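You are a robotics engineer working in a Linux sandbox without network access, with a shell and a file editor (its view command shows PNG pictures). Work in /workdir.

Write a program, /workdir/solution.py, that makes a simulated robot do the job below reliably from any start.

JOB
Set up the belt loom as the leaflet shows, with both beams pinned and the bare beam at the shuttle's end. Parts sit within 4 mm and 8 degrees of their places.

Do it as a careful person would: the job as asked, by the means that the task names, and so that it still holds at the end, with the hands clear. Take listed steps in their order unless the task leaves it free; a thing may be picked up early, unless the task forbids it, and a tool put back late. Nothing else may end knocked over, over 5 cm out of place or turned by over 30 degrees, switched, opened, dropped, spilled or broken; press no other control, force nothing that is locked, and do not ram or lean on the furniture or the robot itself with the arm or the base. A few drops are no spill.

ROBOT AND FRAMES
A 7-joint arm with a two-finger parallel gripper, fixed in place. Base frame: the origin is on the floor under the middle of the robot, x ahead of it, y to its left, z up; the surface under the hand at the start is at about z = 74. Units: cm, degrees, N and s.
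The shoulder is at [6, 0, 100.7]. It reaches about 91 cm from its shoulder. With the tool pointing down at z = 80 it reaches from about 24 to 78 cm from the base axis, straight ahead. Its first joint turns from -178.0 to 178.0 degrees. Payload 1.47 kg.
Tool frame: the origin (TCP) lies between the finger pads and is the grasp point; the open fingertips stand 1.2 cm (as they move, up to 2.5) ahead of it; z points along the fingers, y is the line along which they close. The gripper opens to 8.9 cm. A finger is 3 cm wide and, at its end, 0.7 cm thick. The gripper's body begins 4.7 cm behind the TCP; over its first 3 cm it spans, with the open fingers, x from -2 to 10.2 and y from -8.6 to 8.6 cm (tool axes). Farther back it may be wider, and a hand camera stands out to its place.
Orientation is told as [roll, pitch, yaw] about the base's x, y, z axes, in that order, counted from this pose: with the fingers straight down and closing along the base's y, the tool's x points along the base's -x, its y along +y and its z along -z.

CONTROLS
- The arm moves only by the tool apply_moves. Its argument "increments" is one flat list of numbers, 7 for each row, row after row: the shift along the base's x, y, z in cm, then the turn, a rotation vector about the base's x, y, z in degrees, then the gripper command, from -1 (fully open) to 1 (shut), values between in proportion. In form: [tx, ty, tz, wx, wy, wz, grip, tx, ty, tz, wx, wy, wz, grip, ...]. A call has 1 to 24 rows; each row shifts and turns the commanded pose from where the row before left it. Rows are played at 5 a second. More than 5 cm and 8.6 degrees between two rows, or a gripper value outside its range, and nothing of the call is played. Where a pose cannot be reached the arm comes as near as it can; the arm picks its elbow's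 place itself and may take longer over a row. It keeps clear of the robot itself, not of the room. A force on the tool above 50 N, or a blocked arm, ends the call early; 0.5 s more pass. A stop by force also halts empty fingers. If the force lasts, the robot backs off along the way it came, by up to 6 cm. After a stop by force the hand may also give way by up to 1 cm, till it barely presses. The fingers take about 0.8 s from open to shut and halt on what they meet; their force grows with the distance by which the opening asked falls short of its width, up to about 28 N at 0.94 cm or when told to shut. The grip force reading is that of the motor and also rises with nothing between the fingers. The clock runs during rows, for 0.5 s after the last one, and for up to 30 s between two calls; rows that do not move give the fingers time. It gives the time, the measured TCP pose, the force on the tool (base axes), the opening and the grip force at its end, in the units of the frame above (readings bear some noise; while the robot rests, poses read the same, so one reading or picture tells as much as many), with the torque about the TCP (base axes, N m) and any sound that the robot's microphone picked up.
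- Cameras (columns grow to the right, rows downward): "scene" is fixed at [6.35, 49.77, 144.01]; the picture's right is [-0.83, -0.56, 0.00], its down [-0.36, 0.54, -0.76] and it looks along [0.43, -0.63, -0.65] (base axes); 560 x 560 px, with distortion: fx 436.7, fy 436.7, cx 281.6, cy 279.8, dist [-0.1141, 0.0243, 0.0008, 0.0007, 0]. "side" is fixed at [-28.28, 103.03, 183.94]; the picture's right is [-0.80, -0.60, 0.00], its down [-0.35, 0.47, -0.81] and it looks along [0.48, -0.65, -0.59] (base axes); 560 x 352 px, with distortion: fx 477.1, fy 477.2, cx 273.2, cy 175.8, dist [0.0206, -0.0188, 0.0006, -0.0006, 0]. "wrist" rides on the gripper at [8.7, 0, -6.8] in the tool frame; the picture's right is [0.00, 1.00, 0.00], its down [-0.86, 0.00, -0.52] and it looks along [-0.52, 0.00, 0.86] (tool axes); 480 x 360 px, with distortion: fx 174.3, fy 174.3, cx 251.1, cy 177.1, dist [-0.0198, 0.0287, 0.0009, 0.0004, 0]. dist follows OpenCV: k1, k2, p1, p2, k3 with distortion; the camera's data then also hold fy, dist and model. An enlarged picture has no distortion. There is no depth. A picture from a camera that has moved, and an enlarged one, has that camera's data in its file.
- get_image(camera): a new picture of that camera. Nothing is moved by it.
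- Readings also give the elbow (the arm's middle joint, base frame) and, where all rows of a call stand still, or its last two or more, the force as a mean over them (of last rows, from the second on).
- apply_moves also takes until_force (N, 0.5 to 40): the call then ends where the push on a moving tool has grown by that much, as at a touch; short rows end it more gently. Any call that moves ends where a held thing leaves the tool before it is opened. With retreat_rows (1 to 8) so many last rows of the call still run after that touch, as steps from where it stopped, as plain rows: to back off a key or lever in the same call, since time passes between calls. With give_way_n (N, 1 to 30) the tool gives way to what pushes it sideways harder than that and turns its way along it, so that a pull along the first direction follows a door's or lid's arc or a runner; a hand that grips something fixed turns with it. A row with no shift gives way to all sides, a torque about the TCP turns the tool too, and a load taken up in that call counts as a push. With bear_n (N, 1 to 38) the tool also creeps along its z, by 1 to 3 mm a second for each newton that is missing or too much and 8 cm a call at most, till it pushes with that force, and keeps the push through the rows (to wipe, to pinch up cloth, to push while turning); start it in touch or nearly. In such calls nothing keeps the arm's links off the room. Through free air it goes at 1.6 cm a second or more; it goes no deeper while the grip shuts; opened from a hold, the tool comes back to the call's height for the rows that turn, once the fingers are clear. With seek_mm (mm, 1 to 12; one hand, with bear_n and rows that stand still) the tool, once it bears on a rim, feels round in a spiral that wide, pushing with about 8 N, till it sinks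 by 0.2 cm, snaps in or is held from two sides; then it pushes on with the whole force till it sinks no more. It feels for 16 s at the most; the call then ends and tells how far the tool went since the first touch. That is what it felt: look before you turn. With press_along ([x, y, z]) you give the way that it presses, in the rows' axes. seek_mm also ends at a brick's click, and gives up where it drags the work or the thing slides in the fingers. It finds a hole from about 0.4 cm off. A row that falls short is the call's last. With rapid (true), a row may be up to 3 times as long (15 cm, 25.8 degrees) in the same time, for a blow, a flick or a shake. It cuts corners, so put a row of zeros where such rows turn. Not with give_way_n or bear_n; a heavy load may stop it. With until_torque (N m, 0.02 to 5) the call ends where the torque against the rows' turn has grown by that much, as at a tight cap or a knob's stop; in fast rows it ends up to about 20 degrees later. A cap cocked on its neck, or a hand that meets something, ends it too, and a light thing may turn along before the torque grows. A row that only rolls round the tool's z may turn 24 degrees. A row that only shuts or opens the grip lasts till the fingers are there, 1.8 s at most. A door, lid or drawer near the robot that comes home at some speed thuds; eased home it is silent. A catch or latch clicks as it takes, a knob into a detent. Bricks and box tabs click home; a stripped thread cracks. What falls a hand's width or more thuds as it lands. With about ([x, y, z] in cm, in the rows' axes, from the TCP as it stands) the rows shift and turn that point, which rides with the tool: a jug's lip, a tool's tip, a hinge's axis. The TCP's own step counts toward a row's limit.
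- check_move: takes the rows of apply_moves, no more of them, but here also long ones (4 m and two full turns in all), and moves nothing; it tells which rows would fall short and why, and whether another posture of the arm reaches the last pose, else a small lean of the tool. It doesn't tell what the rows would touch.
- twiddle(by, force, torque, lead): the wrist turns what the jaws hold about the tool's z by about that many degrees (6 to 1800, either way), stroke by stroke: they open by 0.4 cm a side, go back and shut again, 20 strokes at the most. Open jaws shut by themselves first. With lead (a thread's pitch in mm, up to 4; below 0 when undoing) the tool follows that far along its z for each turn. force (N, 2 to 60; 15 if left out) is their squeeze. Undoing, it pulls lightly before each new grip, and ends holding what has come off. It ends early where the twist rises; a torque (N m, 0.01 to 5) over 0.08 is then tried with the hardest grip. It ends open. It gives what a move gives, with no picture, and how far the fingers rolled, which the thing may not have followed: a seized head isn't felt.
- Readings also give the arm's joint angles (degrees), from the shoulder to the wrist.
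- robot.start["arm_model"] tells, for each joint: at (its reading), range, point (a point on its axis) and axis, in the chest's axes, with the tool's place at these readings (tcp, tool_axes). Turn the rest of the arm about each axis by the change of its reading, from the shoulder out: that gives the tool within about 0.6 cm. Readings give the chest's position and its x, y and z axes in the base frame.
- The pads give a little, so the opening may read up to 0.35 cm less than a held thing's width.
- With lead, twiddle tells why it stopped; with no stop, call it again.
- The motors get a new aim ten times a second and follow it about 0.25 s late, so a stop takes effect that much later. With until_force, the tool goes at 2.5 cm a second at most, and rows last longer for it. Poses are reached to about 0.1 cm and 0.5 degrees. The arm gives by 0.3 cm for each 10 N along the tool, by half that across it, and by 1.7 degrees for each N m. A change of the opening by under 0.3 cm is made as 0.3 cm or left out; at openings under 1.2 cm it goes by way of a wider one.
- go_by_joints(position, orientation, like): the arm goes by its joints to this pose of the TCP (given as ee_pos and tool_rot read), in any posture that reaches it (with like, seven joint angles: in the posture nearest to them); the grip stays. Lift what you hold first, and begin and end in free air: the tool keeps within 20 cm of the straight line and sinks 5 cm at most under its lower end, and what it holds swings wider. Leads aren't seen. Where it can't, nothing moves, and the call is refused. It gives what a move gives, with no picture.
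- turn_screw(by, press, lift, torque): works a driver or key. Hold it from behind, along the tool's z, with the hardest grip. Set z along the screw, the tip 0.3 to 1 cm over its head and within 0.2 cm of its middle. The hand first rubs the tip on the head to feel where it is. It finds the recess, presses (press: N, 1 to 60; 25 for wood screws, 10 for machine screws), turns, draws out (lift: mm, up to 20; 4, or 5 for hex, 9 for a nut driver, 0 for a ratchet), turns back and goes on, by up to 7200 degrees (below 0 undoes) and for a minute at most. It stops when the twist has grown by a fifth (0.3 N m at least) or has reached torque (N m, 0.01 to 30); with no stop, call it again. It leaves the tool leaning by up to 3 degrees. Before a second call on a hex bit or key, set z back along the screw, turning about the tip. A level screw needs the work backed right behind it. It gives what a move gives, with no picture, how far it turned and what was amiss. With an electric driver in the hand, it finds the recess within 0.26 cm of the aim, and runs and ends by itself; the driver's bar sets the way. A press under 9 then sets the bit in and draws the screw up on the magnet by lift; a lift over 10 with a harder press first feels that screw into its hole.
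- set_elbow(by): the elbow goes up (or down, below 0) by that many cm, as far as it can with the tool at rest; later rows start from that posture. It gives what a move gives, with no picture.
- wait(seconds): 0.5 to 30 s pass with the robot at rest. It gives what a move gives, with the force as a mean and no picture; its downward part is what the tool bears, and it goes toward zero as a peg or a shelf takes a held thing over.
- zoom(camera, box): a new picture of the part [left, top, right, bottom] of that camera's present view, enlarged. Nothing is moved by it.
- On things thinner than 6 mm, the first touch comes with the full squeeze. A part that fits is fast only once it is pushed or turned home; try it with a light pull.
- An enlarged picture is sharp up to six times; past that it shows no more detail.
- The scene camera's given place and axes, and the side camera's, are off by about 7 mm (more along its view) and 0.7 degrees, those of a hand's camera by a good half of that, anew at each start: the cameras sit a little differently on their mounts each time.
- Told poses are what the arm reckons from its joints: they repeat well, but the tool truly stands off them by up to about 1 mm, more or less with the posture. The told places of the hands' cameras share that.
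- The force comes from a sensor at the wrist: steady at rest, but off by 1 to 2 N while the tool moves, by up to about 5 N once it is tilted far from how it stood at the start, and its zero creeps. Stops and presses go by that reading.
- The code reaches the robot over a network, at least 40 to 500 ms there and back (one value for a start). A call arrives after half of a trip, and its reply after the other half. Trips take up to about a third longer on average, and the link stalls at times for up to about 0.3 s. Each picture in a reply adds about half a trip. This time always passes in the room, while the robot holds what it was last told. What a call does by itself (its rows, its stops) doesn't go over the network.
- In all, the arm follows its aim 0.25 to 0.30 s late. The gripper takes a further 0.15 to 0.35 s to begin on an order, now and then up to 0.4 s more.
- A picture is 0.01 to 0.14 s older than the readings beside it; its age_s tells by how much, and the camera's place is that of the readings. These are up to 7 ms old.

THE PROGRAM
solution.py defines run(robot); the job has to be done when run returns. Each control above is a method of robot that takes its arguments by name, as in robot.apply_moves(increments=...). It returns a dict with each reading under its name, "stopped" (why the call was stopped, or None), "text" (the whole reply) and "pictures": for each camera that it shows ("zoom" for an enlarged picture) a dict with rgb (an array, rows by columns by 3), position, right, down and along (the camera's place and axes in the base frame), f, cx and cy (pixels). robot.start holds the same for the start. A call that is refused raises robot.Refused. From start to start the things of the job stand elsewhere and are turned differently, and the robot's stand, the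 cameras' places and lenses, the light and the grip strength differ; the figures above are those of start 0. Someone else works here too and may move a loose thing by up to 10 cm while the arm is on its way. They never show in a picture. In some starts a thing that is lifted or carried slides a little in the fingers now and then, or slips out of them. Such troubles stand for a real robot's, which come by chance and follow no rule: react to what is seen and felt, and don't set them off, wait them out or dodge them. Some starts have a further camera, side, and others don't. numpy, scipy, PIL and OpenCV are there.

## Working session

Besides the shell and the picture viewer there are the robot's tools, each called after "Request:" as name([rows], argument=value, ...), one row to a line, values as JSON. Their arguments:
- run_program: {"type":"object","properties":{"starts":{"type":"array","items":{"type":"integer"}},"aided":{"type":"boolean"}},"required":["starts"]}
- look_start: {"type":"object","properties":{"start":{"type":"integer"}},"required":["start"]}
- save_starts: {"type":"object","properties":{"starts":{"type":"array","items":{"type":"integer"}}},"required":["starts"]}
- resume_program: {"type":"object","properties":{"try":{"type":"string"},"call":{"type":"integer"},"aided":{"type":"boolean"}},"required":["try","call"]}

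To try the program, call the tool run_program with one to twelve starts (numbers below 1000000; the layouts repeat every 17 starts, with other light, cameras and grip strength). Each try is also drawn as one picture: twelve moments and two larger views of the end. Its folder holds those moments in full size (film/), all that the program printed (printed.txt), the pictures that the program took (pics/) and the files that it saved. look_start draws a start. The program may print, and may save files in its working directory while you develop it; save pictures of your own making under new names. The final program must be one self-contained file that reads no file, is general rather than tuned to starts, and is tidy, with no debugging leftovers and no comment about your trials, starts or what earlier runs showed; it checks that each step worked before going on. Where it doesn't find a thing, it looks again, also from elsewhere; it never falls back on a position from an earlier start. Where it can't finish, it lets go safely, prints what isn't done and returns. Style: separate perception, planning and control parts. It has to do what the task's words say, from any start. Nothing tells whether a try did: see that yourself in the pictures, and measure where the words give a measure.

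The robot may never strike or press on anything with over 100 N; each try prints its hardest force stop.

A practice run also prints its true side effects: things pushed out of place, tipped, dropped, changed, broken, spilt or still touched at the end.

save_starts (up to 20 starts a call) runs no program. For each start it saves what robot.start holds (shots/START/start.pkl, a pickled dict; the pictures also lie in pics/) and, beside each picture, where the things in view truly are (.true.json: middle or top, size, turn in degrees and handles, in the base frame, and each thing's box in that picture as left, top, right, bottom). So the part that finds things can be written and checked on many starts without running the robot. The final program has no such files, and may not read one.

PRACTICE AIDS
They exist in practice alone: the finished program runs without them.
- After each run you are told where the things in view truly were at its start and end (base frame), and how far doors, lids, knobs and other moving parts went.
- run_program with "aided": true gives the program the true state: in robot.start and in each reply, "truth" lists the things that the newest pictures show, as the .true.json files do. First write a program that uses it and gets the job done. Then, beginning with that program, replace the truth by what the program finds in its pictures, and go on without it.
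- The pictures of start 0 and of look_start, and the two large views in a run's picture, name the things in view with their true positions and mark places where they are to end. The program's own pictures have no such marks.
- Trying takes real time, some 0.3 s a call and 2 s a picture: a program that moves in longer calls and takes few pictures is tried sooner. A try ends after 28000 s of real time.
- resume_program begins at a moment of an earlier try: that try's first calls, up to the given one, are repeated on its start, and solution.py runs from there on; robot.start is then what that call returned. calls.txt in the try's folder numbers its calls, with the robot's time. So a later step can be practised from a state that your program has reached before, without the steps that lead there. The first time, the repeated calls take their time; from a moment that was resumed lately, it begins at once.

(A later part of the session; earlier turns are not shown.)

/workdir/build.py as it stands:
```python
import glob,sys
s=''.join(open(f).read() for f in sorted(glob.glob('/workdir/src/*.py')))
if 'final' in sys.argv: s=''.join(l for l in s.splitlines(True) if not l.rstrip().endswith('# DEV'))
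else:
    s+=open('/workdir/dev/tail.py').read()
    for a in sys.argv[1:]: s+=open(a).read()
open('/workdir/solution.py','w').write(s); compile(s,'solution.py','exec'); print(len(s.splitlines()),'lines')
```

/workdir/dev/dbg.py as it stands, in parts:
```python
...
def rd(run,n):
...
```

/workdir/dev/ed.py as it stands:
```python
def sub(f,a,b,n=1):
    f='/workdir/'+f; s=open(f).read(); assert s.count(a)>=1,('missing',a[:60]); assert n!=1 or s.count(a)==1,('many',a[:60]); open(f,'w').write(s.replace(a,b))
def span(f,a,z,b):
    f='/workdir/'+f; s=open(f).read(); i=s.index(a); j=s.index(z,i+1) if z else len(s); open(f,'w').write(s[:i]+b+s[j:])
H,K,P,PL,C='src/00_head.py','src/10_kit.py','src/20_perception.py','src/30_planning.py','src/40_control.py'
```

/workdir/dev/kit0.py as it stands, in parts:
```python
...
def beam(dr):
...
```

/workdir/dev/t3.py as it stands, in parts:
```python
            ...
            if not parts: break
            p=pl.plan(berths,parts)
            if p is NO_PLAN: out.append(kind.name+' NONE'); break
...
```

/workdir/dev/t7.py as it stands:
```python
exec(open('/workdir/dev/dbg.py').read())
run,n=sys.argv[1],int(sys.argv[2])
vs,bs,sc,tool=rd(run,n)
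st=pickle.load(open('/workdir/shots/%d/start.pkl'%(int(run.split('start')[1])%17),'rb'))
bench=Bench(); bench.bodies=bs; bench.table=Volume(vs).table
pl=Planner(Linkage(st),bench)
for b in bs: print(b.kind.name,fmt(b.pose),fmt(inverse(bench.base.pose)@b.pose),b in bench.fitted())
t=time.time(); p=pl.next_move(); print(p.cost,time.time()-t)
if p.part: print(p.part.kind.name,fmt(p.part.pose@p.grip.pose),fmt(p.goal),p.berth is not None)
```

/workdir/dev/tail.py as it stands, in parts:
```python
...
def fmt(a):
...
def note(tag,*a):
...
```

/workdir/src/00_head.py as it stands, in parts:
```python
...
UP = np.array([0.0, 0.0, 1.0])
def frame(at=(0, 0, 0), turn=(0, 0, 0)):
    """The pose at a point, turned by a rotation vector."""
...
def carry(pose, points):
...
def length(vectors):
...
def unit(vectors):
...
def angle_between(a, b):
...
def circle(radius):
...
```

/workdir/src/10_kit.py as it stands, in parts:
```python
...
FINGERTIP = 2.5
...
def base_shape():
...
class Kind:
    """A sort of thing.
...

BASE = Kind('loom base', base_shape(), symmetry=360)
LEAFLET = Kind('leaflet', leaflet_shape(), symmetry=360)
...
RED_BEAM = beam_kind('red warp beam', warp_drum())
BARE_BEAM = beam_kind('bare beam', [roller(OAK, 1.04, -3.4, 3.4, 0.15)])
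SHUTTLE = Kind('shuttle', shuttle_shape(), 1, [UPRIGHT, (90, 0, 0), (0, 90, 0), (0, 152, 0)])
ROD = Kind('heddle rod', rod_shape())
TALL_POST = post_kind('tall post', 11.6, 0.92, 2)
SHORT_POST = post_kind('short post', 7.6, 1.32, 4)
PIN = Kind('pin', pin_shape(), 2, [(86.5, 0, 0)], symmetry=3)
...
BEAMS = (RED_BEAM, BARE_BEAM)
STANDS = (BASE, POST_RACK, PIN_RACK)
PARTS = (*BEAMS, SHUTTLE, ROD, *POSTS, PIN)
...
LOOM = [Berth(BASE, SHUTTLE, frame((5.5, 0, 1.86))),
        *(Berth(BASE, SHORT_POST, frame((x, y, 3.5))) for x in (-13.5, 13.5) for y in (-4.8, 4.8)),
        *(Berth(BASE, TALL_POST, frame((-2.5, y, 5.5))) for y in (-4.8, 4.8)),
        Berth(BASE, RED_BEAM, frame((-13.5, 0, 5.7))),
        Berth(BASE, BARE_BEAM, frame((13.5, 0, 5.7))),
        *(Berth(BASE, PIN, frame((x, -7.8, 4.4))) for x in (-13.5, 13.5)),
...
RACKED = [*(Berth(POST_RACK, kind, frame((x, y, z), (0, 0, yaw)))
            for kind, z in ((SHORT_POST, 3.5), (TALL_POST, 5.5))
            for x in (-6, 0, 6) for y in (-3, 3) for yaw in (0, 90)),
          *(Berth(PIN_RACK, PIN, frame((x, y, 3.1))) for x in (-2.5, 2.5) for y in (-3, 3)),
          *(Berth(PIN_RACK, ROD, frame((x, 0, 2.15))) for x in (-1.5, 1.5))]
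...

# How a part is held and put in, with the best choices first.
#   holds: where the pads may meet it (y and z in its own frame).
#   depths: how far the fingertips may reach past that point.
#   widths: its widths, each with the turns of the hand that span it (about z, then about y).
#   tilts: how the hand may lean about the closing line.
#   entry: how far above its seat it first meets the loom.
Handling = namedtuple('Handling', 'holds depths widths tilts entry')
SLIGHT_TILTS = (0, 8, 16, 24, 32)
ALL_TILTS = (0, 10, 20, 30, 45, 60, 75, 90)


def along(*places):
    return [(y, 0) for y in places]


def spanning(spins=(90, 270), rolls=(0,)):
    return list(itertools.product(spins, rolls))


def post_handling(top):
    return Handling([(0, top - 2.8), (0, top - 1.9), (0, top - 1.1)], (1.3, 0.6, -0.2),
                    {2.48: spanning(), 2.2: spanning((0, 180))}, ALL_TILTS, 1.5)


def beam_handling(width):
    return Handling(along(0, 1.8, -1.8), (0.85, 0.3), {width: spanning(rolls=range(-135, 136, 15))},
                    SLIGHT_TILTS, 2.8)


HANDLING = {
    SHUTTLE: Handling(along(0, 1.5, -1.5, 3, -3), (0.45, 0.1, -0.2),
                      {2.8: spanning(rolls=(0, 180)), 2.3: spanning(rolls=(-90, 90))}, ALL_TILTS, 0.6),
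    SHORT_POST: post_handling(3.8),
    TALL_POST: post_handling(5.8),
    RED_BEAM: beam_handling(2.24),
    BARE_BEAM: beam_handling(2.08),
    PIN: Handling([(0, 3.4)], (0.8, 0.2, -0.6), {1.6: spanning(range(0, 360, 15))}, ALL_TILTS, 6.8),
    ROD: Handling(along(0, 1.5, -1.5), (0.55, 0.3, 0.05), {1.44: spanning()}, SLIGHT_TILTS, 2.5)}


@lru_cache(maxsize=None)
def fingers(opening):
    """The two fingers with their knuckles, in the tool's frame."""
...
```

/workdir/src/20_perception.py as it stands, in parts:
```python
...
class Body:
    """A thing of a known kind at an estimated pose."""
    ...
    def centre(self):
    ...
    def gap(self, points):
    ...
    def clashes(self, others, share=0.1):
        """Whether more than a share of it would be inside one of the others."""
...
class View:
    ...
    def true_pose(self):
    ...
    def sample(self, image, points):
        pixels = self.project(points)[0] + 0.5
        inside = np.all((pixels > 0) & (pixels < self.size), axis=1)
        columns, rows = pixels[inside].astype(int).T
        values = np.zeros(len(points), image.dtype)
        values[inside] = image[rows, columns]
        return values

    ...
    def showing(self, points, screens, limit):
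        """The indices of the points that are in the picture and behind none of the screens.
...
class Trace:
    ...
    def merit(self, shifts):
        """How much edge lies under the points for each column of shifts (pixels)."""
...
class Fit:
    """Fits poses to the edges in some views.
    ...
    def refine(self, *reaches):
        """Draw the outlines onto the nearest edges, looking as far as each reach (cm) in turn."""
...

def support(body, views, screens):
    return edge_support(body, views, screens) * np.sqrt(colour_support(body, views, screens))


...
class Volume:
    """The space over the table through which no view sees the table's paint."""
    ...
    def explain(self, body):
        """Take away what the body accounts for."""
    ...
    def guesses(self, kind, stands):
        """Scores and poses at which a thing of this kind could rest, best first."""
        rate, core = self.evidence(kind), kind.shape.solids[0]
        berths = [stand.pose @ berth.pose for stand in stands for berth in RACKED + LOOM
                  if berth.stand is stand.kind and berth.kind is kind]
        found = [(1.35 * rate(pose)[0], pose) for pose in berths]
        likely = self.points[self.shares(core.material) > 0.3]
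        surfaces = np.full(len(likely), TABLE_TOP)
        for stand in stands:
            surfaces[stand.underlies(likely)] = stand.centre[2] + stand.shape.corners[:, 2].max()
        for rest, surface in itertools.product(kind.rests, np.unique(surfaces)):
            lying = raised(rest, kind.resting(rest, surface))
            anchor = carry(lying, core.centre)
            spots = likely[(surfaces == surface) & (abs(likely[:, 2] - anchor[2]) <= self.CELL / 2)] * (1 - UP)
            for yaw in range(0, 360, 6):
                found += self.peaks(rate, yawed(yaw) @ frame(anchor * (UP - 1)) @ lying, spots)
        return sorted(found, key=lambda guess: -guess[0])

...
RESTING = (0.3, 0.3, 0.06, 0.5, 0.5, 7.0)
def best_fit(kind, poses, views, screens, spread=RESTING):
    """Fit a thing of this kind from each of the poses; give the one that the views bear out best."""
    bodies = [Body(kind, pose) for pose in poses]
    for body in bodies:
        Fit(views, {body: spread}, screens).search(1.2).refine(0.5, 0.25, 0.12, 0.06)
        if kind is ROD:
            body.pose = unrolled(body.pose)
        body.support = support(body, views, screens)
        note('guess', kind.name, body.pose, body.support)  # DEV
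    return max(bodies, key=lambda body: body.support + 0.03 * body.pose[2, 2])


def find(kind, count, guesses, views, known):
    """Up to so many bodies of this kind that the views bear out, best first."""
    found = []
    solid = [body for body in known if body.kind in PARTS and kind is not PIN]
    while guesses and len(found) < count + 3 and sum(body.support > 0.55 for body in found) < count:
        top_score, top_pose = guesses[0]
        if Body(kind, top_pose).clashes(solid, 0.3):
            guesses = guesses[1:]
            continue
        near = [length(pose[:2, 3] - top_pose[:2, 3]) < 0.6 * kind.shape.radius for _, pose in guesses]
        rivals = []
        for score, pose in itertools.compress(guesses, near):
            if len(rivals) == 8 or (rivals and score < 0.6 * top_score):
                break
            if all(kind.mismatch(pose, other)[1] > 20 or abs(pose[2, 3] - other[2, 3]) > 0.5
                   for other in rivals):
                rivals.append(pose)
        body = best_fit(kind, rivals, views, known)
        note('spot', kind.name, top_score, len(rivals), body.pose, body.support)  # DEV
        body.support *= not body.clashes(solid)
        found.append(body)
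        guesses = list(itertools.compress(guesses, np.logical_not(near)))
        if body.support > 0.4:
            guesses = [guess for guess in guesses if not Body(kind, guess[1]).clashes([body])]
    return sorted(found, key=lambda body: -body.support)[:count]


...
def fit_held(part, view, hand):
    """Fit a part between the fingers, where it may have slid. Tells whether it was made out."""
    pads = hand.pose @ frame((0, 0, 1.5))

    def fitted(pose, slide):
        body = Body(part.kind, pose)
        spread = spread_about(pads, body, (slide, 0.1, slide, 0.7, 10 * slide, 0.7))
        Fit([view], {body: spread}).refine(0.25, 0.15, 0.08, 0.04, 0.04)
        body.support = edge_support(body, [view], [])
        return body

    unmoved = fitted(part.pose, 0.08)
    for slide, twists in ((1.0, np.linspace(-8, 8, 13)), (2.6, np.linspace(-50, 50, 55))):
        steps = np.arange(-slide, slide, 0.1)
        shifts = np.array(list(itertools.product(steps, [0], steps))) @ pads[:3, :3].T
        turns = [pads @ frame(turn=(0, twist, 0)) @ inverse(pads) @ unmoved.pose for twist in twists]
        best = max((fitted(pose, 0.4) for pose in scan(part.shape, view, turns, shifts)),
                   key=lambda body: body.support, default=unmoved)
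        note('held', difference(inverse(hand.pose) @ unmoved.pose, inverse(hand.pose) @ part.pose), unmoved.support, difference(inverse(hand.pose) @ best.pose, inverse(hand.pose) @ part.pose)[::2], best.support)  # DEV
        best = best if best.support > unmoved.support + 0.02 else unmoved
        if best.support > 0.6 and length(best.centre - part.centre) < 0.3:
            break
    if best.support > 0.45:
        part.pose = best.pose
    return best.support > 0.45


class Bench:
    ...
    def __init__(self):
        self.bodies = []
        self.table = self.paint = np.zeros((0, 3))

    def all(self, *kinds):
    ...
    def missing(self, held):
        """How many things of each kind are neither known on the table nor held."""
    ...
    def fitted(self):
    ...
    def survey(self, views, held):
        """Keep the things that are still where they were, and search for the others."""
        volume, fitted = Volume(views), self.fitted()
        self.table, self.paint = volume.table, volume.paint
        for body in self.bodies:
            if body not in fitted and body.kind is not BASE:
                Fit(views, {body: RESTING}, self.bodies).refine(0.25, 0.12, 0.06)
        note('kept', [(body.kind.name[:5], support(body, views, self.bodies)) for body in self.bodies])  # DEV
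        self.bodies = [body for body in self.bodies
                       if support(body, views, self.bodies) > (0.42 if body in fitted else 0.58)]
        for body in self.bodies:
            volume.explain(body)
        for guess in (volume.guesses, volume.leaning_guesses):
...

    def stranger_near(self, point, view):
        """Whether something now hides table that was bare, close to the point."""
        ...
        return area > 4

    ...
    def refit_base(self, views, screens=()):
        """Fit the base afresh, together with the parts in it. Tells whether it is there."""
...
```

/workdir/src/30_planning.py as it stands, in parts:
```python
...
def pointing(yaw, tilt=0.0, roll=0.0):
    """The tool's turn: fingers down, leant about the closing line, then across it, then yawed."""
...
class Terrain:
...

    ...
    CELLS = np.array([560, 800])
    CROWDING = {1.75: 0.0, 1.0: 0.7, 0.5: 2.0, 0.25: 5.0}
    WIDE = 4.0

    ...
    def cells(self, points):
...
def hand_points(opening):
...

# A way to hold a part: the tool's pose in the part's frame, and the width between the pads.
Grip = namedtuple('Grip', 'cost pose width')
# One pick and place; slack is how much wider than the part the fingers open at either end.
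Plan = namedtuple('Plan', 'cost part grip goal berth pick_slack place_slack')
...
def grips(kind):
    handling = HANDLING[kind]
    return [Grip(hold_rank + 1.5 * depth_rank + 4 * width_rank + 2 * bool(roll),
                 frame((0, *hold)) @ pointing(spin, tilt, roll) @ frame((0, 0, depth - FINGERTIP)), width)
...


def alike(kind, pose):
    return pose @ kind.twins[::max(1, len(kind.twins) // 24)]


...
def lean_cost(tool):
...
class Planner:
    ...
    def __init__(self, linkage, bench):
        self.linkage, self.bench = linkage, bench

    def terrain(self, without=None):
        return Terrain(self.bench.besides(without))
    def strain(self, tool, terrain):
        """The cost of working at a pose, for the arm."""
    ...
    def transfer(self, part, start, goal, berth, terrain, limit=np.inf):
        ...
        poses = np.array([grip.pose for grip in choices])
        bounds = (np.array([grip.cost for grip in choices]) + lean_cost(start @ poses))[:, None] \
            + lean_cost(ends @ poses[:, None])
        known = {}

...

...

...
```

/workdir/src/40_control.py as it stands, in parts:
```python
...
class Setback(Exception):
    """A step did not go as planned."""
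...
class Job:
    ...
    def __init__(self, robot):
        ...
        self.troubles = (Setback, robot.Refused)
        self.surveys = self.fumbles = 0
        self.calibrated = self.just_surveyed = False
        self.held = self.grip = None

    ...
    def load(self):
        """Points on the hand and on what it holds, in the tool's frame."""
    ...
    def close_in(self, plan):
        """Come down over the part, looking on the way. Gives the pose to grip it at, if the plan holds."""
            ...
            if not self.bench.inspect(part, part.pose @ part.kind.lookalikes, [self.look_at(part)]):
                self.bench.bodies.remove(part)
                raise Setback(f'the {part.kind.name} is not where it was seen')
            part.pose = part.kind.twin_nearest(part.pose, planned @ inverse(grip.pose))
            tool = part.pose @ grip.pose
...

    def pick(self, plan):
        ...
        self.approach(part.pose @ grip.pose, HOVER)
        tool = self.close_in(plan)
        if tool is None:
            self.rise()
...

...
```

View /tmp/a.png

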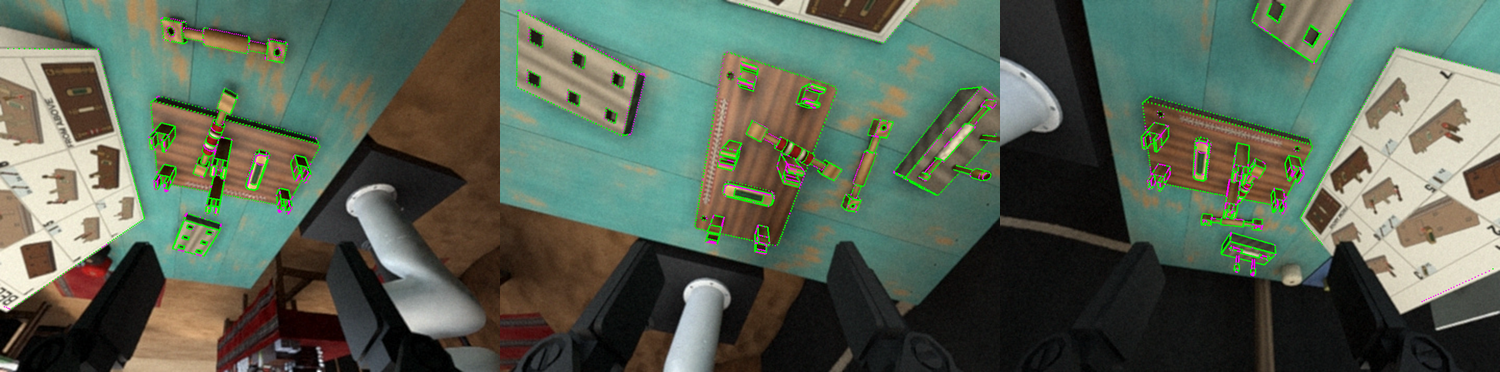

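```bash
cd /workdir && cp -r src keep/src_016 && cat > /tmp/e.py <<'E'
exec(open('/workdir/dev/ed.py').read())
span(K,"# How a part is held and put in","@lru_cache(maxsize=None)\ndef fingers",'''# How a part is held and put in, with the best choices first.
#   holds: its widths, each with a cost, the places where the pads may meet it (y and z in its
#       own frame) and the turns of the hand that span it (about z, then about y).
#   depths: how far the fingertips may reach past that place.
#   tilts: how the hand may lean about the closing line.
#   entry: how far above its seat it first meets the loom.
Handling = namedtuple('Handling', 'holds depths tilts entry')
Hold = namedtuple('Hold', 'width cost places turns')
SLIGHT_TILTS = (0, 8, 16, 24, 32)
ALL_TILTS = (0, 10, 20, 30, 45, 60, 75, 90)


def along(*places):
    return [(y, 0) for y in places]


def spanning(spins=(90, 270), rolls=(0,)):
    return list(itertools.product(spins, rolls))


def post_handling(*heights):
    places = [(0, z) for z in heights]
    return Handling([Hold(2.48, 0, places, spanning()), Hold(2.2, 4, places, spanning((0, 180)))],
                    (1.3, 0.6, -0.2), ALL_TILTS, 1.5)


def beam_handling(width):
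    return Handling([Hold(width, 0, along(0, 1.8, -1.8), spanning(rolls=range(-135, 136, 15))),
                     Hold(2.4, 40, along(7.6, -7.6), spanning(rolls=(-90, 0, 90)))],
                    (0.85, 0.3), SLIGHT_TILTS, 2.8)


HANDLING = {
    SHUTTLE: Handling([Hold(2.8, 0, along(0, 1.5, -1.5, 3, -3), spanning(rolls=(0, 180))),
                       Hold(2.3, 4, along(0, 1.5, -1.5, 3, -3), spanning(rolls=(-90, 90)))],
                      (0.45, 0.1), ALL_TILTS, 0.6),
    SHORT_POST: post_handling(1, 1.9, 2.7, 0, -1.4),
    TALL_POST: post_handling(3, 3.9, 4.7, 1.5, -1, -3.4),
    RED_BEAM: beam_handling(2.24),
    BARE_BEAM: beam_handling(2.08),
    PIN: Handling([Hold(1.6, 0, [(0, 3.4)], spanning(range(0, 360, 15))),
                   Hold(0.8, 40, [(0, 0), (0, -2.5)], spanning(range(0, 360, 15)))],
                  (0.8, 0.2, -0.6), ALL_TILTS, 6.8),
    ROD: Handling([Hold(1.44, 0, along(0, 1.5, -1.5), spanning()),
                   Hold(1.44, 40, along(6.75, -6.75), spanning())],
                  (0.55, 0.3, 0.05), SLIGHT_TILTS, 2.5)}


''')
sub(PL,"""# A way to hold a part: the tool's pose in the part's frame, and the width between the pads.
Grip = namedtuple('Grip', 'cost pose width')""","""# A way to hold a part: the tool's pose in the part's frame, and the width between the pads.
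# Grips of one style differ only in how the hand is turned.
Grip = namedtuple('Grip', 'cost style pose width')""")
span(PL,"    return [Grip(hold_rank","def alike",'''    return [Grip(hold.cost + place_rank + 1.5 * depth_rank + 2 * bool(roll), (kind, hold.width, place, depth),
                 frame((0, *place)) @ pointing(spin, tilt, roll) @ frame((0, 0, depth - FINGERTIP)), hold.width)
            for hold in handling.holds for spin, roll in hold.turns
            for place_rank, place in enumerate(hold.places)
            for depth_rank, depth in enumerate(handling.depths)
            for tilt in np.union1d(handling.tilts, np.negative(handling.tilts))]


''')
sub(PL,"        self.linkage, self.bench = linkage, bench\n","        self.linkage, self.bench = linkage, bench\n        self.failed_styles = Counter()\n")
span(PL,"        bounds = (np.array([grip.cost","        known = {}",'''        costs = np.array([grip.cost + 0.8 * self.failed_styles[grip.style] ** 2 for grip in choices])
        bounds = (costs + lean_cost(start @ poses))[:, None] + lean_cost(ends @ poses[:, None])
''')
sub(C,"""        tool = self.close_in(plan)
""","""        self.planner.failed_styles[grip.style] += 1
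        tool = self.close_in(plan)
""")
sub(C,"""        self.fumbles = 0
        self.insist""","""        self.fumbles = 0
        self.planner.failed_styles.clear()
        self.insist""")
sub(P,"values = np.zeros(len(points), image.dtype)","values = np.zeros((len(points), *image.shape[2:]), image.dtype)")
E
python3 /tmp/e.py; python3 dev/t7.py 016_start52 71 | tail -2;  python3 dev/t7.py 016_start41 49 | tail -2
cat > dev/t8.py <<'E'
exec(open('/workdir/dev/dbg.py').read())
rings=np.c_[np.vstack([circle(.25)[::3],circle(.85)[::3]]),np.zeros(16)]
R=[]
for f in sorted(glob.glob('/workdir/runs/0[01][19]_start*/dbg/*.pkl')):
    d=pickle.load(open(f,'rb')); tag=f.split('_')[-1][:-4]
    if tag=='sight' or not any('beam' in str(n) for n,p in d['bodies']): continue
    vs,bs,sc,tool=rd(f.split('/')[-3],int(f.split('/')[-1][:3]))
    for b in bs:
        if b.kind in BEAMS and b.pose[2,2]>.8:
            for v,roll,y in itertools.product(vs,range(0,360,90),(-7.8,7.8)):
                face=b.pose@frame(turn=(0,roll,0))@frame((0,y,1.2)); pts=carry(face,rings)
                facing=face[:3,2]@unit(v.true_pose[:3,3]-face[:3,3])
                if facing>.25 and len(v.showing(pts,[o for o in bs+sc if o is not b],99)[0])==16:
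                    c=np.log(v.sample(v.rgb,pts)+4.)
                    R.append((tag=='survey',roll%180==0,facing,length(c[:8].mean(0)-np.median(c[8:],0))/3**.5,-(c[:8].mean(0)-np.median(c[8:],0)).mean(),length(c[:8]-np.median(c[8:],0)).mean()/3**.5))
R=np.array(R); np.set_printoptions(precision=2,suppress=True)
for s in (0,1):
  for h in (0,1):
    for lo,hi in ((.25,.45),(.45,.7),(.7,1)):
        m=(R[:,0]==s)&(R[:,1]==h)&(R[:,2]>lo)&(R[:,2]<=hi)
        if m.any(): print(s,h,lo,m.sum(),np.percentile(R[m,4],[0,2,10,50,90,98,100]),np.percentile(R[m,5],[0,2,10,50,90,98,100]))
E
python3 dev/t8.py
```

```text
49.878147339311454 18.06564974784851
red warp beam [48.85 -15.06 79.21|179.8 24.2 -99.5] [58.46 -0.77 80.92|0.1 60.0 2.9] True
pin [54.98 -51.13 78.94|0.0 0.4 78.6] [41.34 5.40 3.61|0.0 0.4 169.5] False
inf 9.599929094314575
0 0 0.25 113 [-0.34 -0.3  -0.25  0.02  0.2   0.25  0.28] [0.07 0.07 0.08 0.18 0.26 0.31 0.35]
0 0 0.45 70 [-0.33 -0.31 -0.25  0.    0.14  0.23  0.24] [0.04 0.07 0.09 0.19 0.26 0.32 0.34]
0 0 0.7 10 [-0.3  -0.29 -0.26 -0.03  0.21  0.25  0.26] [0.14 0.15 0.19 0.21 0.27 0.3  0.31]
0 1 0.25 2 [0.75 0.76 0.78 0.9  1.02 1.04 1.05] [0.82 0.83 0.85 0.94 1.04 1.06 1.07]
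0 1 0.45 148 [0.56 0.72 0.91 1.51 1.91 2.19 2.4 ] [0.61 0.8  0.95 1.53 1.93 2.2  2.43]
0 1 0.7 214 [0.75 0.98 1.11 1.75 2.18 2.43 2.62] [0.76 0.98 1.12 1.77 2.19 2.44 2.64]
1 0 0.25 312 [-0.43 -0.37 -0.2   0.06  0.3   0.44  0.51] [0.04 0.08 0.11 0.2  0.41 0.53 0.57]
1 0 0.45 418 [-0.64 -0.42 -0.27  0.03  0.26  0.4   0.72] [0.05 0.07 0.11 0.22 0.36 0.53 0.87]
1 0 0.7 287 [-0.54 -0.36 -0.28  0.03  0.25  0.36  0.46] [0.05 0.08 0.11 0.2  0.34 0.42 0.55]
1 1 0.25 112 [-0.06 -0.04  0.02  0.19  0.43  0.58  0.68] [0.02 0.05 0.07 0.23 0.46 0.63 0.83]
1 1 0.45 358 [-0.11  0.07  0.19  0.72  1.4   1.77  2.14] [0.05 0.13 0.26 0.81 1.5  1.9  2.17]
1 1 0.7 856 [-0.84  0.76  1.13  1.8   2.54  2.78  3.  ] [0.4  0.84 1.19 1.87 2.59 2.82 3.02]
```

```bash
cd /workdir && cat > /tmp/e.py <<'E'
exec(open('/workdir/dev/ed.py').read())
sub(P,"""def support(body, views, screens):
""",'''def hole_support(beam, views, screens):
    """Whether the faces of a beam's ends that should show holes do, and the others not (-1 to 1)."""
    rings = np.c_[np.vstack([circle(0.25), circle(0.85)]), np.zeros(48)]
    found, expected = 0.0, 0.05
    for view, roll, y in itertools.product(views, range(0, 360, 90), (-7.8, 7.8)):
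        face = beam.pose @ frame(turn=(0, roll, 0)) @ frame((0, y, 1.2))
        weight = face[:3, 2] @ unit(view.true_pose[:3, 3] - face[:3, 3]) - 0.5
        if weight > 0 and len(view.showing(carry(face, rings), screens, 100)[0]) == len(rings):
            middle, rim = np.log(view.sample(view.rgb, carry(face, rings)) + 4.0).reshape(2, -1).mean(axis=1)
            found += weight * np.clip(2 * (rim - middle) - 1, -1, 1) * (-1 if roll % 180 else 1)
            expected += weight
    return found / expected


def support(body, views, screens):
''')
sub(P,"""    bodies = [Body(kind, pose) for pose in poses]
""",'''    def merit(body):
        holes = hole_support(body, views, screens) if kind in BEAMS else 0
        return body.support * (1 + 0.15 * holes) + 0.03 * body.pose[2, 2]

    bodies = [Body(kind, pose) for pose in poses]
''')
sub(P,"    return max(bodies, key=lambda body: body.support + 0.03 * body.pose[2, 2])","    return max(bodies, key=merit)")
sub(P,"""    if best.support > 0.45:
        part.pose = best.pose
    return best.support > 0.45""","""    if best.support > 0.52:
        part.pose = best.pose
    return best.support > 0.52""")
# base either way round
sub(P,"""        berths = [stand.pose @ berth.pose for stand in stands for berth in RACKED + LOOM
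                  if berth.stand is stand.kind and berth.kind is kind]""","""        berths = [stand.pose @ way @ berth.pose for stand in stands for way in stand.kind.lookalikes
                  for berth in RACKED + LOOM if berth.stand is stand.kind and berth.kind is kind]""")
sub(K,"BASE = Kind('loom base', base_shape(), symmetry=360)","BASE = Kind('loom base', base_shape(), lookalikes=[(0, 0, 180)], symmetry=360)")
sub(P,"def find(kind, count, guesses, views, known):\n    \"\"\"Up to so many bodies of this kind that the views bear out, best first.\"\"\"",
 "def find(kind, count, guesses, views, known, refuted=()):\n    \"\"\"Up to so many bodies of this kind that the views bear out, best first.\n\n    They count for less where a closer look has refuted such a body before.\n    \"\"\"")
sub(P,"        if Body(kind, top_pose).clashes(solid, 0.3):","        if Body(kind, top_pose).clashes(solid, 0.3) or (kind in PARTS and length(top_pose[:2, 3]) > 95):")
sub(P,"""        body.support *= not body.clashes(solid)
""","""        body.support *= not body.clashes(solid)
        if any(other.kind is kind and length(other.centre - body.centre) < 1.5 for other in refuted):
            body.support *= 0.66
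""")
sub(P,"        self.bodies = []\n        self.table","        self.bodies, self.refuted = [], []\n        self.table")
span(P,"        volume, fitted = Volume(views), self.fitted()","    def stranger_near",'''        volume, loom = Volume(views), self.all(BASE) + self.fitted()
        self.table, self.paint = volume.table, volume.paint
        if loom:
            self.refit_base(views)
        for body in self.bodies:
            if body not in loom:
                Fit(views, {body: RESTING}, self.bodies).refine(0.25, 0.12, 0.06)
        note('kept', [(body.kind.name[:5], support(body, views, self.bodies)) for body in self.bodies])  # DEV
        self.bodies = [body for body in self.bodies
                       if support(body, views, self.bodies) > (0.45 if body in loom else 0.58)]
        for body in self.bodies:
            volume.explain(body)
        for guess in (volume.guesses, volume.leaning_guesses):
            for kind, count in self.missing(held).items():
                for body in find(kind, count, guess(kind, self.all(*STANDS)), views, self.bodies, self.refuted):
                    note('found', kind.name, body.pose, body.support)  # DEV
                    if body.support > self.CREDIBLE:
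                        self.bodies.append(body)
                        volume.explain(body)
        for base in self.all(BASE):
            base.pose = max(base.pose @ BASE.lookalikes, key=self.count_fitted)

    def count_fitted(self, base_pose):
        """How many parts are in their places with the base at that pose: they tell which way round it is."""
        self.base.pose = base_pose
        return len(self.fitted())

''')
sub(C,"""                self.bench.bodies.remove(part)
                raise Setback(f'the {part.kind.name} is not where it was seen')""","""                self.bench.bodies.remove(part)
                self.bench.refuted.append(part)
                raise Setback(f'the {part.kind.name} is not where it was seen')""")
E
python3 /tmp/e.py; cat > /tmp/q.py <<'E'
import sys; sys.argv=['x','016_start41','49']
exec(open('/workdir/dev/t7.py').read().split("for b in bs")[0])
part=[b for b in bs if b.kind is SHORT_POST and b.centre[2]<76][0]; T=pl.terrain(part); R=[]
for g in grips(part.kind):
    tool=part.pose@g.pose
    if lean_cost(tool)<np.inf:
        pts=hand_points(round(g.width+.8,1)); P=carry(tool,pts); h=P[:,2]-T.maps[.25][T.cells(P)]
        R.append((h.min(),g.style[1:],angle_between(tool[:3,2],-UP),pts[h.argmin()],P[h.argmin()],(h<0).sum(),pl.strain(tool,T),min(o.gap(P).min() for o in bs if o is not part)))
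for r in sorted(R,key=lambda r:-r[-1])[:12]: print(fmt(r))
E
python3 /tmp/q.py
```

```text
(-1.08 (2.20 (0 1) -0.20) 0.63 (-1.55 2.20 2.50) (60.16 0.84 75.42) 4 0.00 0.27)
(-1.08 (2.20 (0 1) -0.20) 0.63 (1.55 -2.20 2.50) (60.16 0.84 75.42) 3 0.00 0.27)
(-0.52 (2.20 (0 -1.40) -0.20) 29.44 (-3.34 4.41 -6.70) (56.46 2.81 81.74) 2 0.00 0.17)
(-0.52 (2.20 (0 -1.40) -0.20) 29.44 (3.34 -4.41 -6.70) (56.46 2.81 81.74) 2 0.00 0.17)
(-0.24 (2.20 (0 -1.40) -0.20) 14.44 (1.21 -2.20 2.50) (66.53 -1.27 75.66) 2 0.00 0.10)
(-0.24 (2.20 (0 -1.40) -0.20) 14.44 (-1.21 2.20 2.50) (66.53 -1.27 75.66) 2 0.00 0.10)
(-0.42 (2.20 (0 0) -0.20) 0.63 (-1.55 6.48 -3.80) (69.78 1.71 81.64) 1 0.00 0.08)
(-0.92 (2.20 (0 0) 0.60) 14.44 (1.55 -2.90 1.00) (59.98 -0.22 75.68) 11 0.00 0.03)
(-0.92 (2.20 (0 0) 0.60) 14.44 (-1.55 2.90 1.00) (59.98 -0.22 75.68) 11 0.00 0.03)
(-1.49 (2.20 (0 0) 1.30) 14.44 (-1.55 2.90 1.00) (60.07 -0.37 75.01) 73 0.00 0.02)
(-1.49 (2.20 (0 0) 1.30) 14.44 (1.55 -2.90 1.00) (60.07 -0.37 75.01) 73 0.00 0.02)
(-0.74 (2.20 (0 0) -0.20) 0.63 (11.50 -2.60 -4.30) (71.52 -8.83 82.06) 2 0.00 0.01)
```

```bash
cd /workdir && sed -i 's/CROWDING = {1.75: 0.0, 1.0: 0.7, 0.5: 2.0, 0.25: 5.0}/CROWDING = {1.75: 0.0, 1.0: 0.7, 0.5: 2.0, 0.25: 5.0, 0.0: 30.0}/' src/30_planning.py && sed -i 's/pl.plan(berths,parts)/pl.next_move()/' dev/t3.py && python3 dev/t7.py 016_start41 49 | tail -2; (python3 dev/t3.py 0 1 2 3 4 5 6 7 8 9 > /tmp/o1 2>&1 &  python3 dev/t3.py 10 11 12 13 14 15 16 > /tmp/o2 2>&1; wait); cat /tmp/o1 /tmp/o2; python3 dev/t1.py 26 | tail -5 | cut -c1-300
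```

```text
38.50122708413621 7.609015941619873
short post [62.87 0.62 77.90|179.7 0.6 -59.3] [34.50 -53.00 75.24|-180.0 90.0 0.0] False
0 shu0.4 sho0.0 sho0.0 sho0.0 sho0.0 tal0.7 tal0.0 red0.0 bar0.4/8,8 pin0.0 pin0.0 hed1.5 2.7s
1 shu0.0 sho0.0 sho0.0 sho0.5 sho4.0 tal1.2 tal0.0 red2.6/8,8 bar0.0 pin0.0 pin0.4 hed0.0 3.0s
2 shu0.4 sho0.0 sho0.0 sho0.6/10,10 sho0.7 tal1.2 tal0.0 red0.0 bar1.2 pin0.0 pin0.0 hed1.5 1.8s
3 shu0.0 sho0.0 sho0.0 sho2.0 sho8.5/20,20 tal1.2 tal0.0 red2.7 bar0.0 pin0.2 pin1.8/10,10 hed0.4/8,8 4.5s
4 shu0.0 sho0.0 sho0.0 sho2.4/10,10 sho4.1/20,20 tal1.2 tal0.0 red6.5 bar0.0 pin0.0 pin0.6/10,10 hed0.0 7.3s
5 shu0.6 sho0.0 sho0.0 sho0.6/10,10 sho1.8/10,10 tal1.2 tal0.0 red0.0 bar0.0 pin0.0 pin0.6/10,10 hed0.0 2.3s
6 shu0.3 sho0.0 sho0.0 sho0.0 sho6.0/10,10 tal0.7 tal0.0 red3.1/8,8 bar0.0 pin0.0 pin0.0 hed0.0 5.4s
7 shu0.4 sho0.0 sho0.0 sho1.2 sho2.5/20,20 tal1.2 tal0.0 red2.0 bar0.0 pin0.6/10,10 pin4.0/20,20 hed0.4/8,8 4.8s
8 shu0.3 sho0.0 sho0.7 sho0.0 sho3.5 tal1.2 tal0.0 red0.0 bar0.0 pin0.0 pin0.0 hed0.0 3.5s
9 shu0.2 sho0.0 sho0.0 sho0.0 sho1.5* sho15.5/45,45 tal1.2 tal0.0 red0.0 bar0.0 pin0.6/10,10 pin0.6/10,10 hed0.0 4.7s
10 shu0.3 sho0.6/10,10 sho0.6/10,10 sho1.5/10,10 sho5.5* sho19.5/45,45 tal1.2 tal0.0 red0.4 bar0.0 pin0.0 pin0.6/10,10 hed0.0 14.4s
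11 shu0.3 sho0.0 sho0.0 sho0.0 sho0.0 tal1.2 tal0.6/10,10 red2.5 bar0.0 pin0.0 pin0.0 hed0.0 2.0s
12 shu11.1/10,10 sho0.0 sho0.0 sho0.0 sho0.6/10,10 tal1.2 tal0.0 red0.7 bar0.0 pin0.0 pin0.0 hed0.0 2.4s
13 shu0.0 sho0.0 sho0.0 sho0.6/10,10 sho2.5/20,20 tal1.2 tal0.0 red0.0 bar0.0 pin0.0 pin0.6/10,10 hed1.5 2.9s
14 shu2.7 sho0.0 sho0.0 sho0.6/10,10 sho5.5* sho19.5/45,45 tal1.2 tal0.0 red0.7 bar0.0 pin0.0 pin0.0 hed0.0 6.3s
15 shu3.0 sho0.0 sho0.0 sho0.0 sho4.7 tal0.7 tal0.0 red0.4/8,8 bar0.0 pin0.0 pin0.0 hed1.5 1.8s
16 shu0.0 sho0.0 sho0.0 sho0.6/10,10 sho6.5/20,20 tal0.7 tal0.0 red3.1/8,8 bar0.0 pin0.0 pin0.0 hed0.0 2.1s
26 loom  0.78 leafl 0.83 post  0.59 pin r 0.74 red w 0.79 bare  0.75 shutt 0.77 heddl 0.75 tall  0.78  0.76 short 0.85  0.79  0.78  0.72 pin 0.83  0.71 19s
```

```bash
cd /workdir && python3 build.py dev/drop.py; rm -rf runs/009_*/pics runs/011_*/pics runs/016_*/pics; df -h /workdir | tail -1
```

```text
1973 lines
/dev/vda        252G  2.4G   79G   3% /
```

Request:
run_program(starts=[55,56,57,58,59,63], aided=true)

```text
start 55: the program ran to its end; ended at 1153 s after 442 calls; force stops 0; side effects: none; picture: runs/017_start55/film.png
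truly, at the start (base frame, cm): loom base middle [48.4, 5.2, 75.3], turned -5.0 degrees; short post middle [61.1, 47.6, 77.8], turned -160.0 degrees; short post middle [42.2, 39.5, 77.8], turned 6.0 degrees; short post middle [46.8, 44.6, 77.8], turned 84.0 degrees; short post middle [63.4, 43.2, 77.8], turned -178.0 degrees; tall post middle [56.6, 29.8, 80.8], turned -99.0 degrees; tall post middle [55.7, 23.8, 80.8], turned -99.0 degrees; red warp beam middle [60.0, -8.8, 75.2], turned -89.0 degrees; bare beam middle [51.3, -14.1, 75.2], turned -90.0 degrees; heddle rod middle [63.0, -29.5, 77.9], turned -96.0 degrees; brass pin middle [59.6, -33.1, 78.9], turned -96.0 degrees; brass pin middle [65.5, -33.8, 78.9], turned -96.0 degrees; weaving shuttle middle [39.4, 27.7, 75.2], turned 150.0 degrees; pin rack middle [62.8, -31.0, 75.8], turned -96.0 degrees
truly, at the end (base frame, cm): loom base middle [47.7, 5.5, 75.3], turned -5.0 degrees; short post middle [60.8, -0.6, 78.8], turned -5.0 degrees; short post middle [34.8, 11.5, 78.8], turned -5.0 degrees; short post middle [33.9, 2.0, 78.8], turned 175.0 degrees; short post middle [70.9, 43.2, 75.1], turned 117.0 degrees; tall post middle [56.6, 29.8, 80.8], turned -99.0 degrees; tall post middle [55.7, 23.8, 80.8], turned -99.0 degrees; red warp beam middle [60.0, -8.8, 75.2], turned -89.0 degrees; bare beam middle [51.3, -14.1, 75.2], turned -90.0 degrees; heddle rod middle [63.0, -29.5, 77.9], turned -96.0 degrees; brass pin middle [59.6, -33.1, 78.9], turned -96.0 degrees; brass pin middle [65.5, -33.8, 78.9], turned -96.0 degrees; weaving shuttle middle [53.2, 5.0, 77.2], turned 174.0 degrees; post rack middle [53.6, 30.2, 75.3], turned -99.0 degrees
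The loom is not finished, as no way was found to fit the short post. Not seen in place: 1 x short post, 2 x tall post, 1 x red warp beam, 1 x bare beam, 2 x pin, 1 x heddle rod

start 56: the program ran to its end; ended at 1804 s after 1079 calls; force stops 0; side effects: none; picture: runs/017_start56/film.png
truly, at the start (base frame, cm): loom base middle [54.8, -4.4, 75.3], turned -88.0 degrees; short post middle [71.5, 24.3, 77.8], turned -131.0 degrees; short post middle [43.2, 32.4, 77.8], turned 72.0 degrees; short post middle [33.2, 12.8, 77.8], turned -148.0 degrees; short post middle [65.3, 16.2, 77.8], turned -55.0 degrees; tall post middle [58.9, 25.7, 80.8], turned -93.0 degrees; tall post middle [58.6, 19.7, 80.8], turned -93.0 degrees; red warp beam middle [40.5, -26.5, 75.2], turned -87.0 degrees; bare beam middle [55.1, -31.9, 75.2], turned -91.0 degrees; heddle rod middle [56.2, -40.2, 77.9], turned -81.0 degrees; brass pin middle [53.8, -44.7, 78.9], turned -81.0 degrees; brass pin middle [59.8, -43.7, 78.9], turned -81.0 degrees; weaving shuttle middle [33.4, -4.2, 75.2], turned -15.0 degrees; pin rack middle [56.4, -41.7, 75.8], turned -81.0 degrees
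truly, at the end (base frame, cm): loom base middle [54.6, -4.4, 75.3], turned -89.0 degrees; short post middle [59.7, -17.8, 78.8], turned -89.0 degrees; short post middle [49.5, 9.0, 78.8], turned -89.0 degrees; short post middle [59.1, 9.2, 78.8], turned 91.0 degrees; short post middle [50.1, -18.0, 78.8], turned -88.0 degrees; tall post middle [49.8, -2.0, 80.8], turned -89.0 degrees; tall post middle [59.4, -1.8, 80.8], turned 92.0 degrees; red warp beam middle [54.3, 9.1, 81.0], turned -90.0 degrees; bare beam middle [55.0, -17.8, 81.0], turned 91.0 degrees; heddle rod middle [56.2, -40.2, 77.9], turned -81.0 degrees; brass pin middle [34.2, 32.3, 74.6], turned 56.0 degrees; brass pin middle [46.5, 9.1, 80.8], turned -116.0 degrees; weaving shuttle middle [54.7, -9.8, 77.2], turned -89.0 degrees; post rack middle [55.9, 25.8, 75.3], turned -93.0 degrees; leaflet middle [81.9, -3.9, 87.3], turned -101.0 degrees
The loom is not finished, as the pin is not where it was seen. Not seen in place: 2 x pin, 1 x heddle rod

start 57: the program ran to its end; ended at 1530 s after 682 calls; force stops 0; side effects: none; picture: runs/017_start57/film.png
truly, at the start (base frame, cm): loom base middle [50.6, 6.7, 75.3], turned -91.0 degrees; short post middle [69.4, 35.9, 77.8], turned -82.0 degrees; short post middle [63.9, 13.2, 77.8], turned 150.0 degrees; short post middle [41.3, 33.3, 77.8], turned 51.0 degrees; short post middle [34.5, 15.1, 77.8], turned 139.0 degrees; tall post middle [55.0, 34.0, 80.8], turned -90.0 degrees; tall post middle [55.0, 28.0, 80.8], turned -90.0 degrees; red warp beam middle [53.1, -14.4, 75.2], turned -83.0 degrees; bare beam middle [48.0, -20.9, 75.2], turned -88.0 degrees; heddle rod middle [44.7, -29.1, 77.9], turned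 -83.0 degrees; brass pin middle [42.2, -33.4, 78.9], turned -83.0 degrees; brass pin middle [48.1, -32.7, 78.9], turned -83.0 degrees; weaving shuttle middle [29.0, 28.1, 75.2], turned -124.0 degrees; post rack middle [52.0, 34.0, 75.3], turned -90.0 degrees
truly, at the end (base frame, cm): loom base middle [50.6, 6.7, 75.3], turned -91.0 degrees; short post middle [69.4, 35.9, 77.8], turned -82.0 degrees; short post middle [63.9, 13.2, 77.8], turned 150.0 degrees; short post middle [41.3, 33.3, 77.8], turned 51.0 degrees; short post middle [34.5, 15.1, 77.8], turned 139.0 degrees; tall post middle [55.0, 34.0, 80.8], turned -90.0 degrees; tall post middle [55.0, 28.0, 80.8], turned -90.0 degrees; red warp beam middle [53.1, -14.4, 75.2], turned -83.0 degrees; bare beam middle [48.0, -20.9, 75.2], turned -88.0 degrees; heddle rod middle [44.7, -29.1, 77.9], turned -83.0 degrees; brass pin middle [42.2, -33.4, 78.9], turned -83.0 degrees; brass pin middle [48.1, -32.7, 78.9], turned -83.0 degrees; weaving shuttle middle [34.2, 32.2, 75.1], turned 56.0 degrees; post rack middle [52.0, 34.0, 75.3], turned -90.0 degrees
The loom is not finished, as no way was found to fit the shuttle. Not seen in place: 1 x shuttle, 4 x short post, 2 x tall post, 1 x red warp beam, 1 x bare beam, 2 x pin, 1 x heddle rod

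start 58: the program ran to its end; ended at 1842 s after 983 calls; force stops 0; side effects: none; picture: runs/017_start58/film.png
truly, at the start (base frame, cm): loom base middle [50.3, -9.5, 75.3], turned -91.0 degrees; short post middle [60.1, 13.9, 77.8], turned -123.0 degrees; short post middle [25.1, -1.6, 77.8], turned -161.0 degrees; short post middle [30.9, -0.6, 77.8], turned 23.0 degrees; short post middle [61.5, 24.0, 77.8], turned -54.0 degrees; tall post middle [51.2, 22.9, 80.8], turned -100.0 degrees; tall post middle [50.1, 17.0, 80.8], turned -100.0 degrees; red warp beam middle [42.6, -31.6, 75.2], turned -97.0 degrees; bare beam middle [45.5, -39.2, 75.2], turned -99.0 degrees; heddle rod middle [58.8, -47.7, 77.9], turned -101.0 degrees; brass pin middle [55.1, -51.0, 78.9], turned -101.0 degrees; brass pin middle [61.0, -52.2, 78.9], turned -101.0 degrees; weaving shuttle middle [33.6, 22.0, 75.2], turned -123.0 degrees; pin rack middle [58.5, -49.2, 75.8], turned -101.0 degrees
truly, at the end (base frame, cm): loom base middle [50.0, -9.6, 75.3], turned -91.0 degrees; short post middle [54.7, -23.2, 78.8], turned -91.0 degrees; short post middle [45.1, -23.1, 78.8], turned 89.0 degrees; short post middle [45.3, 3.9, 78.8], turned -90.0 degrees; short post middle [55.0, 3.8, 78.8], turned 89.0 degrees; tall post middle [54.9, -7.2, 80.8], turned 92.0 degrees; tall post middle [45.3, -7.1, 80.8], turned -91.0 degrees; red warp beam middle [50.3, 3.9, 81.0], turned -90.0 degrees; bare beam middle [49.8, -23.1, 81.0], turned -91.0 degrees; heddle rod middle [50.1, -7.1, 84.8], turned 89.0 degrees; brass pin middle [42.5, 3.9, 79.7], turned -60.0 degrees; brass pin middle [42.1, -23.0, 79.7], turned 119.0 degrees; weaving shuttle middle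 [50.0, -15.1, 77.2], turned -91.0 degrees; leaflet middle [76.6, -6.8, 87.3], turned -83.0 degrees; pin rack middle [58.5, -49.2, 75.8], turned -101.0 degrees; post rack middle [48.2, 23.5, 75.3], turned -100.0 degrees

start 59: the program ran to its end; ended at 1601 s after 901 calls; force stops 0; side effects: none; picture: runs/017_start59/film.png
truly, at the start (base frame, cm): loom base middle [36.5, -5.6, 75.3], turned -92.0 degrees; short post middle [61.6, 14.0, 77.8], turned 153.0 degrees; short post middle [55.1, -0.6, 77.8], turned -64.0 degrees; short post middle [50.4, 2.4, 77.8], turned 92.0 degrees; short post middle [61.7, 30.6, 77.8], turned -9.0 degrees; tall post middle [52.6, 24.3, 80.8], turned -79.0 degrees; tall post middle [53.8, 18.4, 80.8], turned -79.0 degrees; red warp beam middle [49.6, -26.2, 75.2], turned -84.0 degrees; bare beam middle [50.4, -33.6, 75.2], turned -90.0 degrees; heddle rod middle [42.8, -44.4, 77.9], turned -107.0 degrees; brass pin middle [38.8, -47.3, 78.9], turned -107.0 degrees; brass pin middle [44.5, -49.1, 78.9], turned -107.0 degrees; weaving shuttle middle [35.5, 22.7, 75.2], turned -59.0 degrees; pin rack middle [42.4, -45.8, 75.8], turned -107.0 degrees
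truly, at the end (base frame, cm): loom base middle [36.6, -5.6, 75.3], turned -92.0 degrees; short post middle [31.2, -19.0, 78.8], turned 88.0 degrees; short post middle [41.9, 7.7, 78.8], turned -92.0 degrees; short post middle [32.3, 8.0, 78.8], turned 88.0 degrees; short post middle [40.9, -19.3, 78.8], turned -92.0 degrees; tall post middle [31.9, -2.9, 80.8], turned -92.0 degrees; tall post middle [41.4, -3.3, 80.8], turned 88.0 degrees; red warp beam middle [37.0, 7.9, 81.0], turned 88.0 degrees; bare beam middle [36.1, -19.1, 81.0], turned 88.0 degrees; heddle rod middle [42.8, -44.4, 78.0], turned -107.0 degrees; brass pin middle [35.0, 20.9, 74.6], turned -15.0 degrees; brass pin middle [34.2, 40.4, 78.3], turned 105.0 degrees; weaving shuttle middle [36.4, -11.2, 77.2], turned -92.0 degrees; post rack middle [49.7, 23.7, 75.3], turned -79.0 degrees
The loom is not finished, as no way was found to fit the pin. Not seen in place: 2 x pin, 1 x heddle rod

start 63: the program ran to its end; ended at 1968 s after 1071 calls; force stops 0; side effects: none; picture: runs/017_start63/film.png
truly, at the start (base frame, cm): loom base middle [42.0, -11.7, 75.3], turned 172.0 degrees; short post middle [58.3, 34.7, 77.8], turned 95.0 degrees; short post middle [29.6, 27.6, 77.8], turned -58.0 degrees; short post middle [32.1, 12.0, 77.8], turned -2.0 degrees; short post middle [52.4, 30.2, 77.8], turned 167.0 degrees; tall post middle [54.8, 14.6, 80.8], turned -95.0 degrees; tall post middle [54.2, 8.7, 80.8], turned -95.0 degrees; red warp beam middle [49.1, -27.3, 75.2], turned -91.0 degrees; bare beam middle [50.5, -35.1, 75.2], turned -85.0 degrees; heddle rod middle [41.4, -41.9, 77.9], turned -91.0 degrees; brass pin middle [38.3, -45.8, 78.9], turned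 -91.0 degrees; brass pin middle [44.3, -45.9, 78.9], turned -91.0 degrees; weaving shuttle middle [32.3, 18.9, 75.2], turned -105.0 degrees; pin rack middle [41.4, -43.4, 75.8], turned -91.0 degrees
truly, at the end (base frame, cm): loom base middle [41.8, -11.3, 75.3], turned 173.0 degrees; short post middle [29.0, -5.0, 78.8], turned 173.0 degrees; short post middle [54.6, -17.7, 78.8], turned -6.0 degrees; short post middle [55.8, -8.2, 78.8], turned -7.0 degrees; short post middle [27.9, -14.5, 78.8], turned -7.0 degrees; tall post middle [44.9, -6.8, 80.8], turned -7.0 degrees; tall post middle [43.8, -16.4, 80.8], turned -7.0 degrees; red warp beam middle [55.2, -12.9, 81.0], turned -7.0 degrees; bare beam middle [28.4, -10.0, 81.0], turned 173.0 degrees; heddle rod middle [41.4, -41.9, 78.0], turned -91.0 degrees; brass pin middle [56.3, -5.2, 79.7], turned -68.0 degrees; brass pin middle [11.6, 10.2, 5.2], turned -146.0 degrees; weaving shuttle middle [36.5, -10.7, 77.2], turned 173.0 degrees; pin rack middle [41.4, -43.4, 75.8], turned -91.0 degrees
The loom is not finished, as the pin is not where it was seen. Not seen in place: 1 x pin, 1 x heddle rod
```

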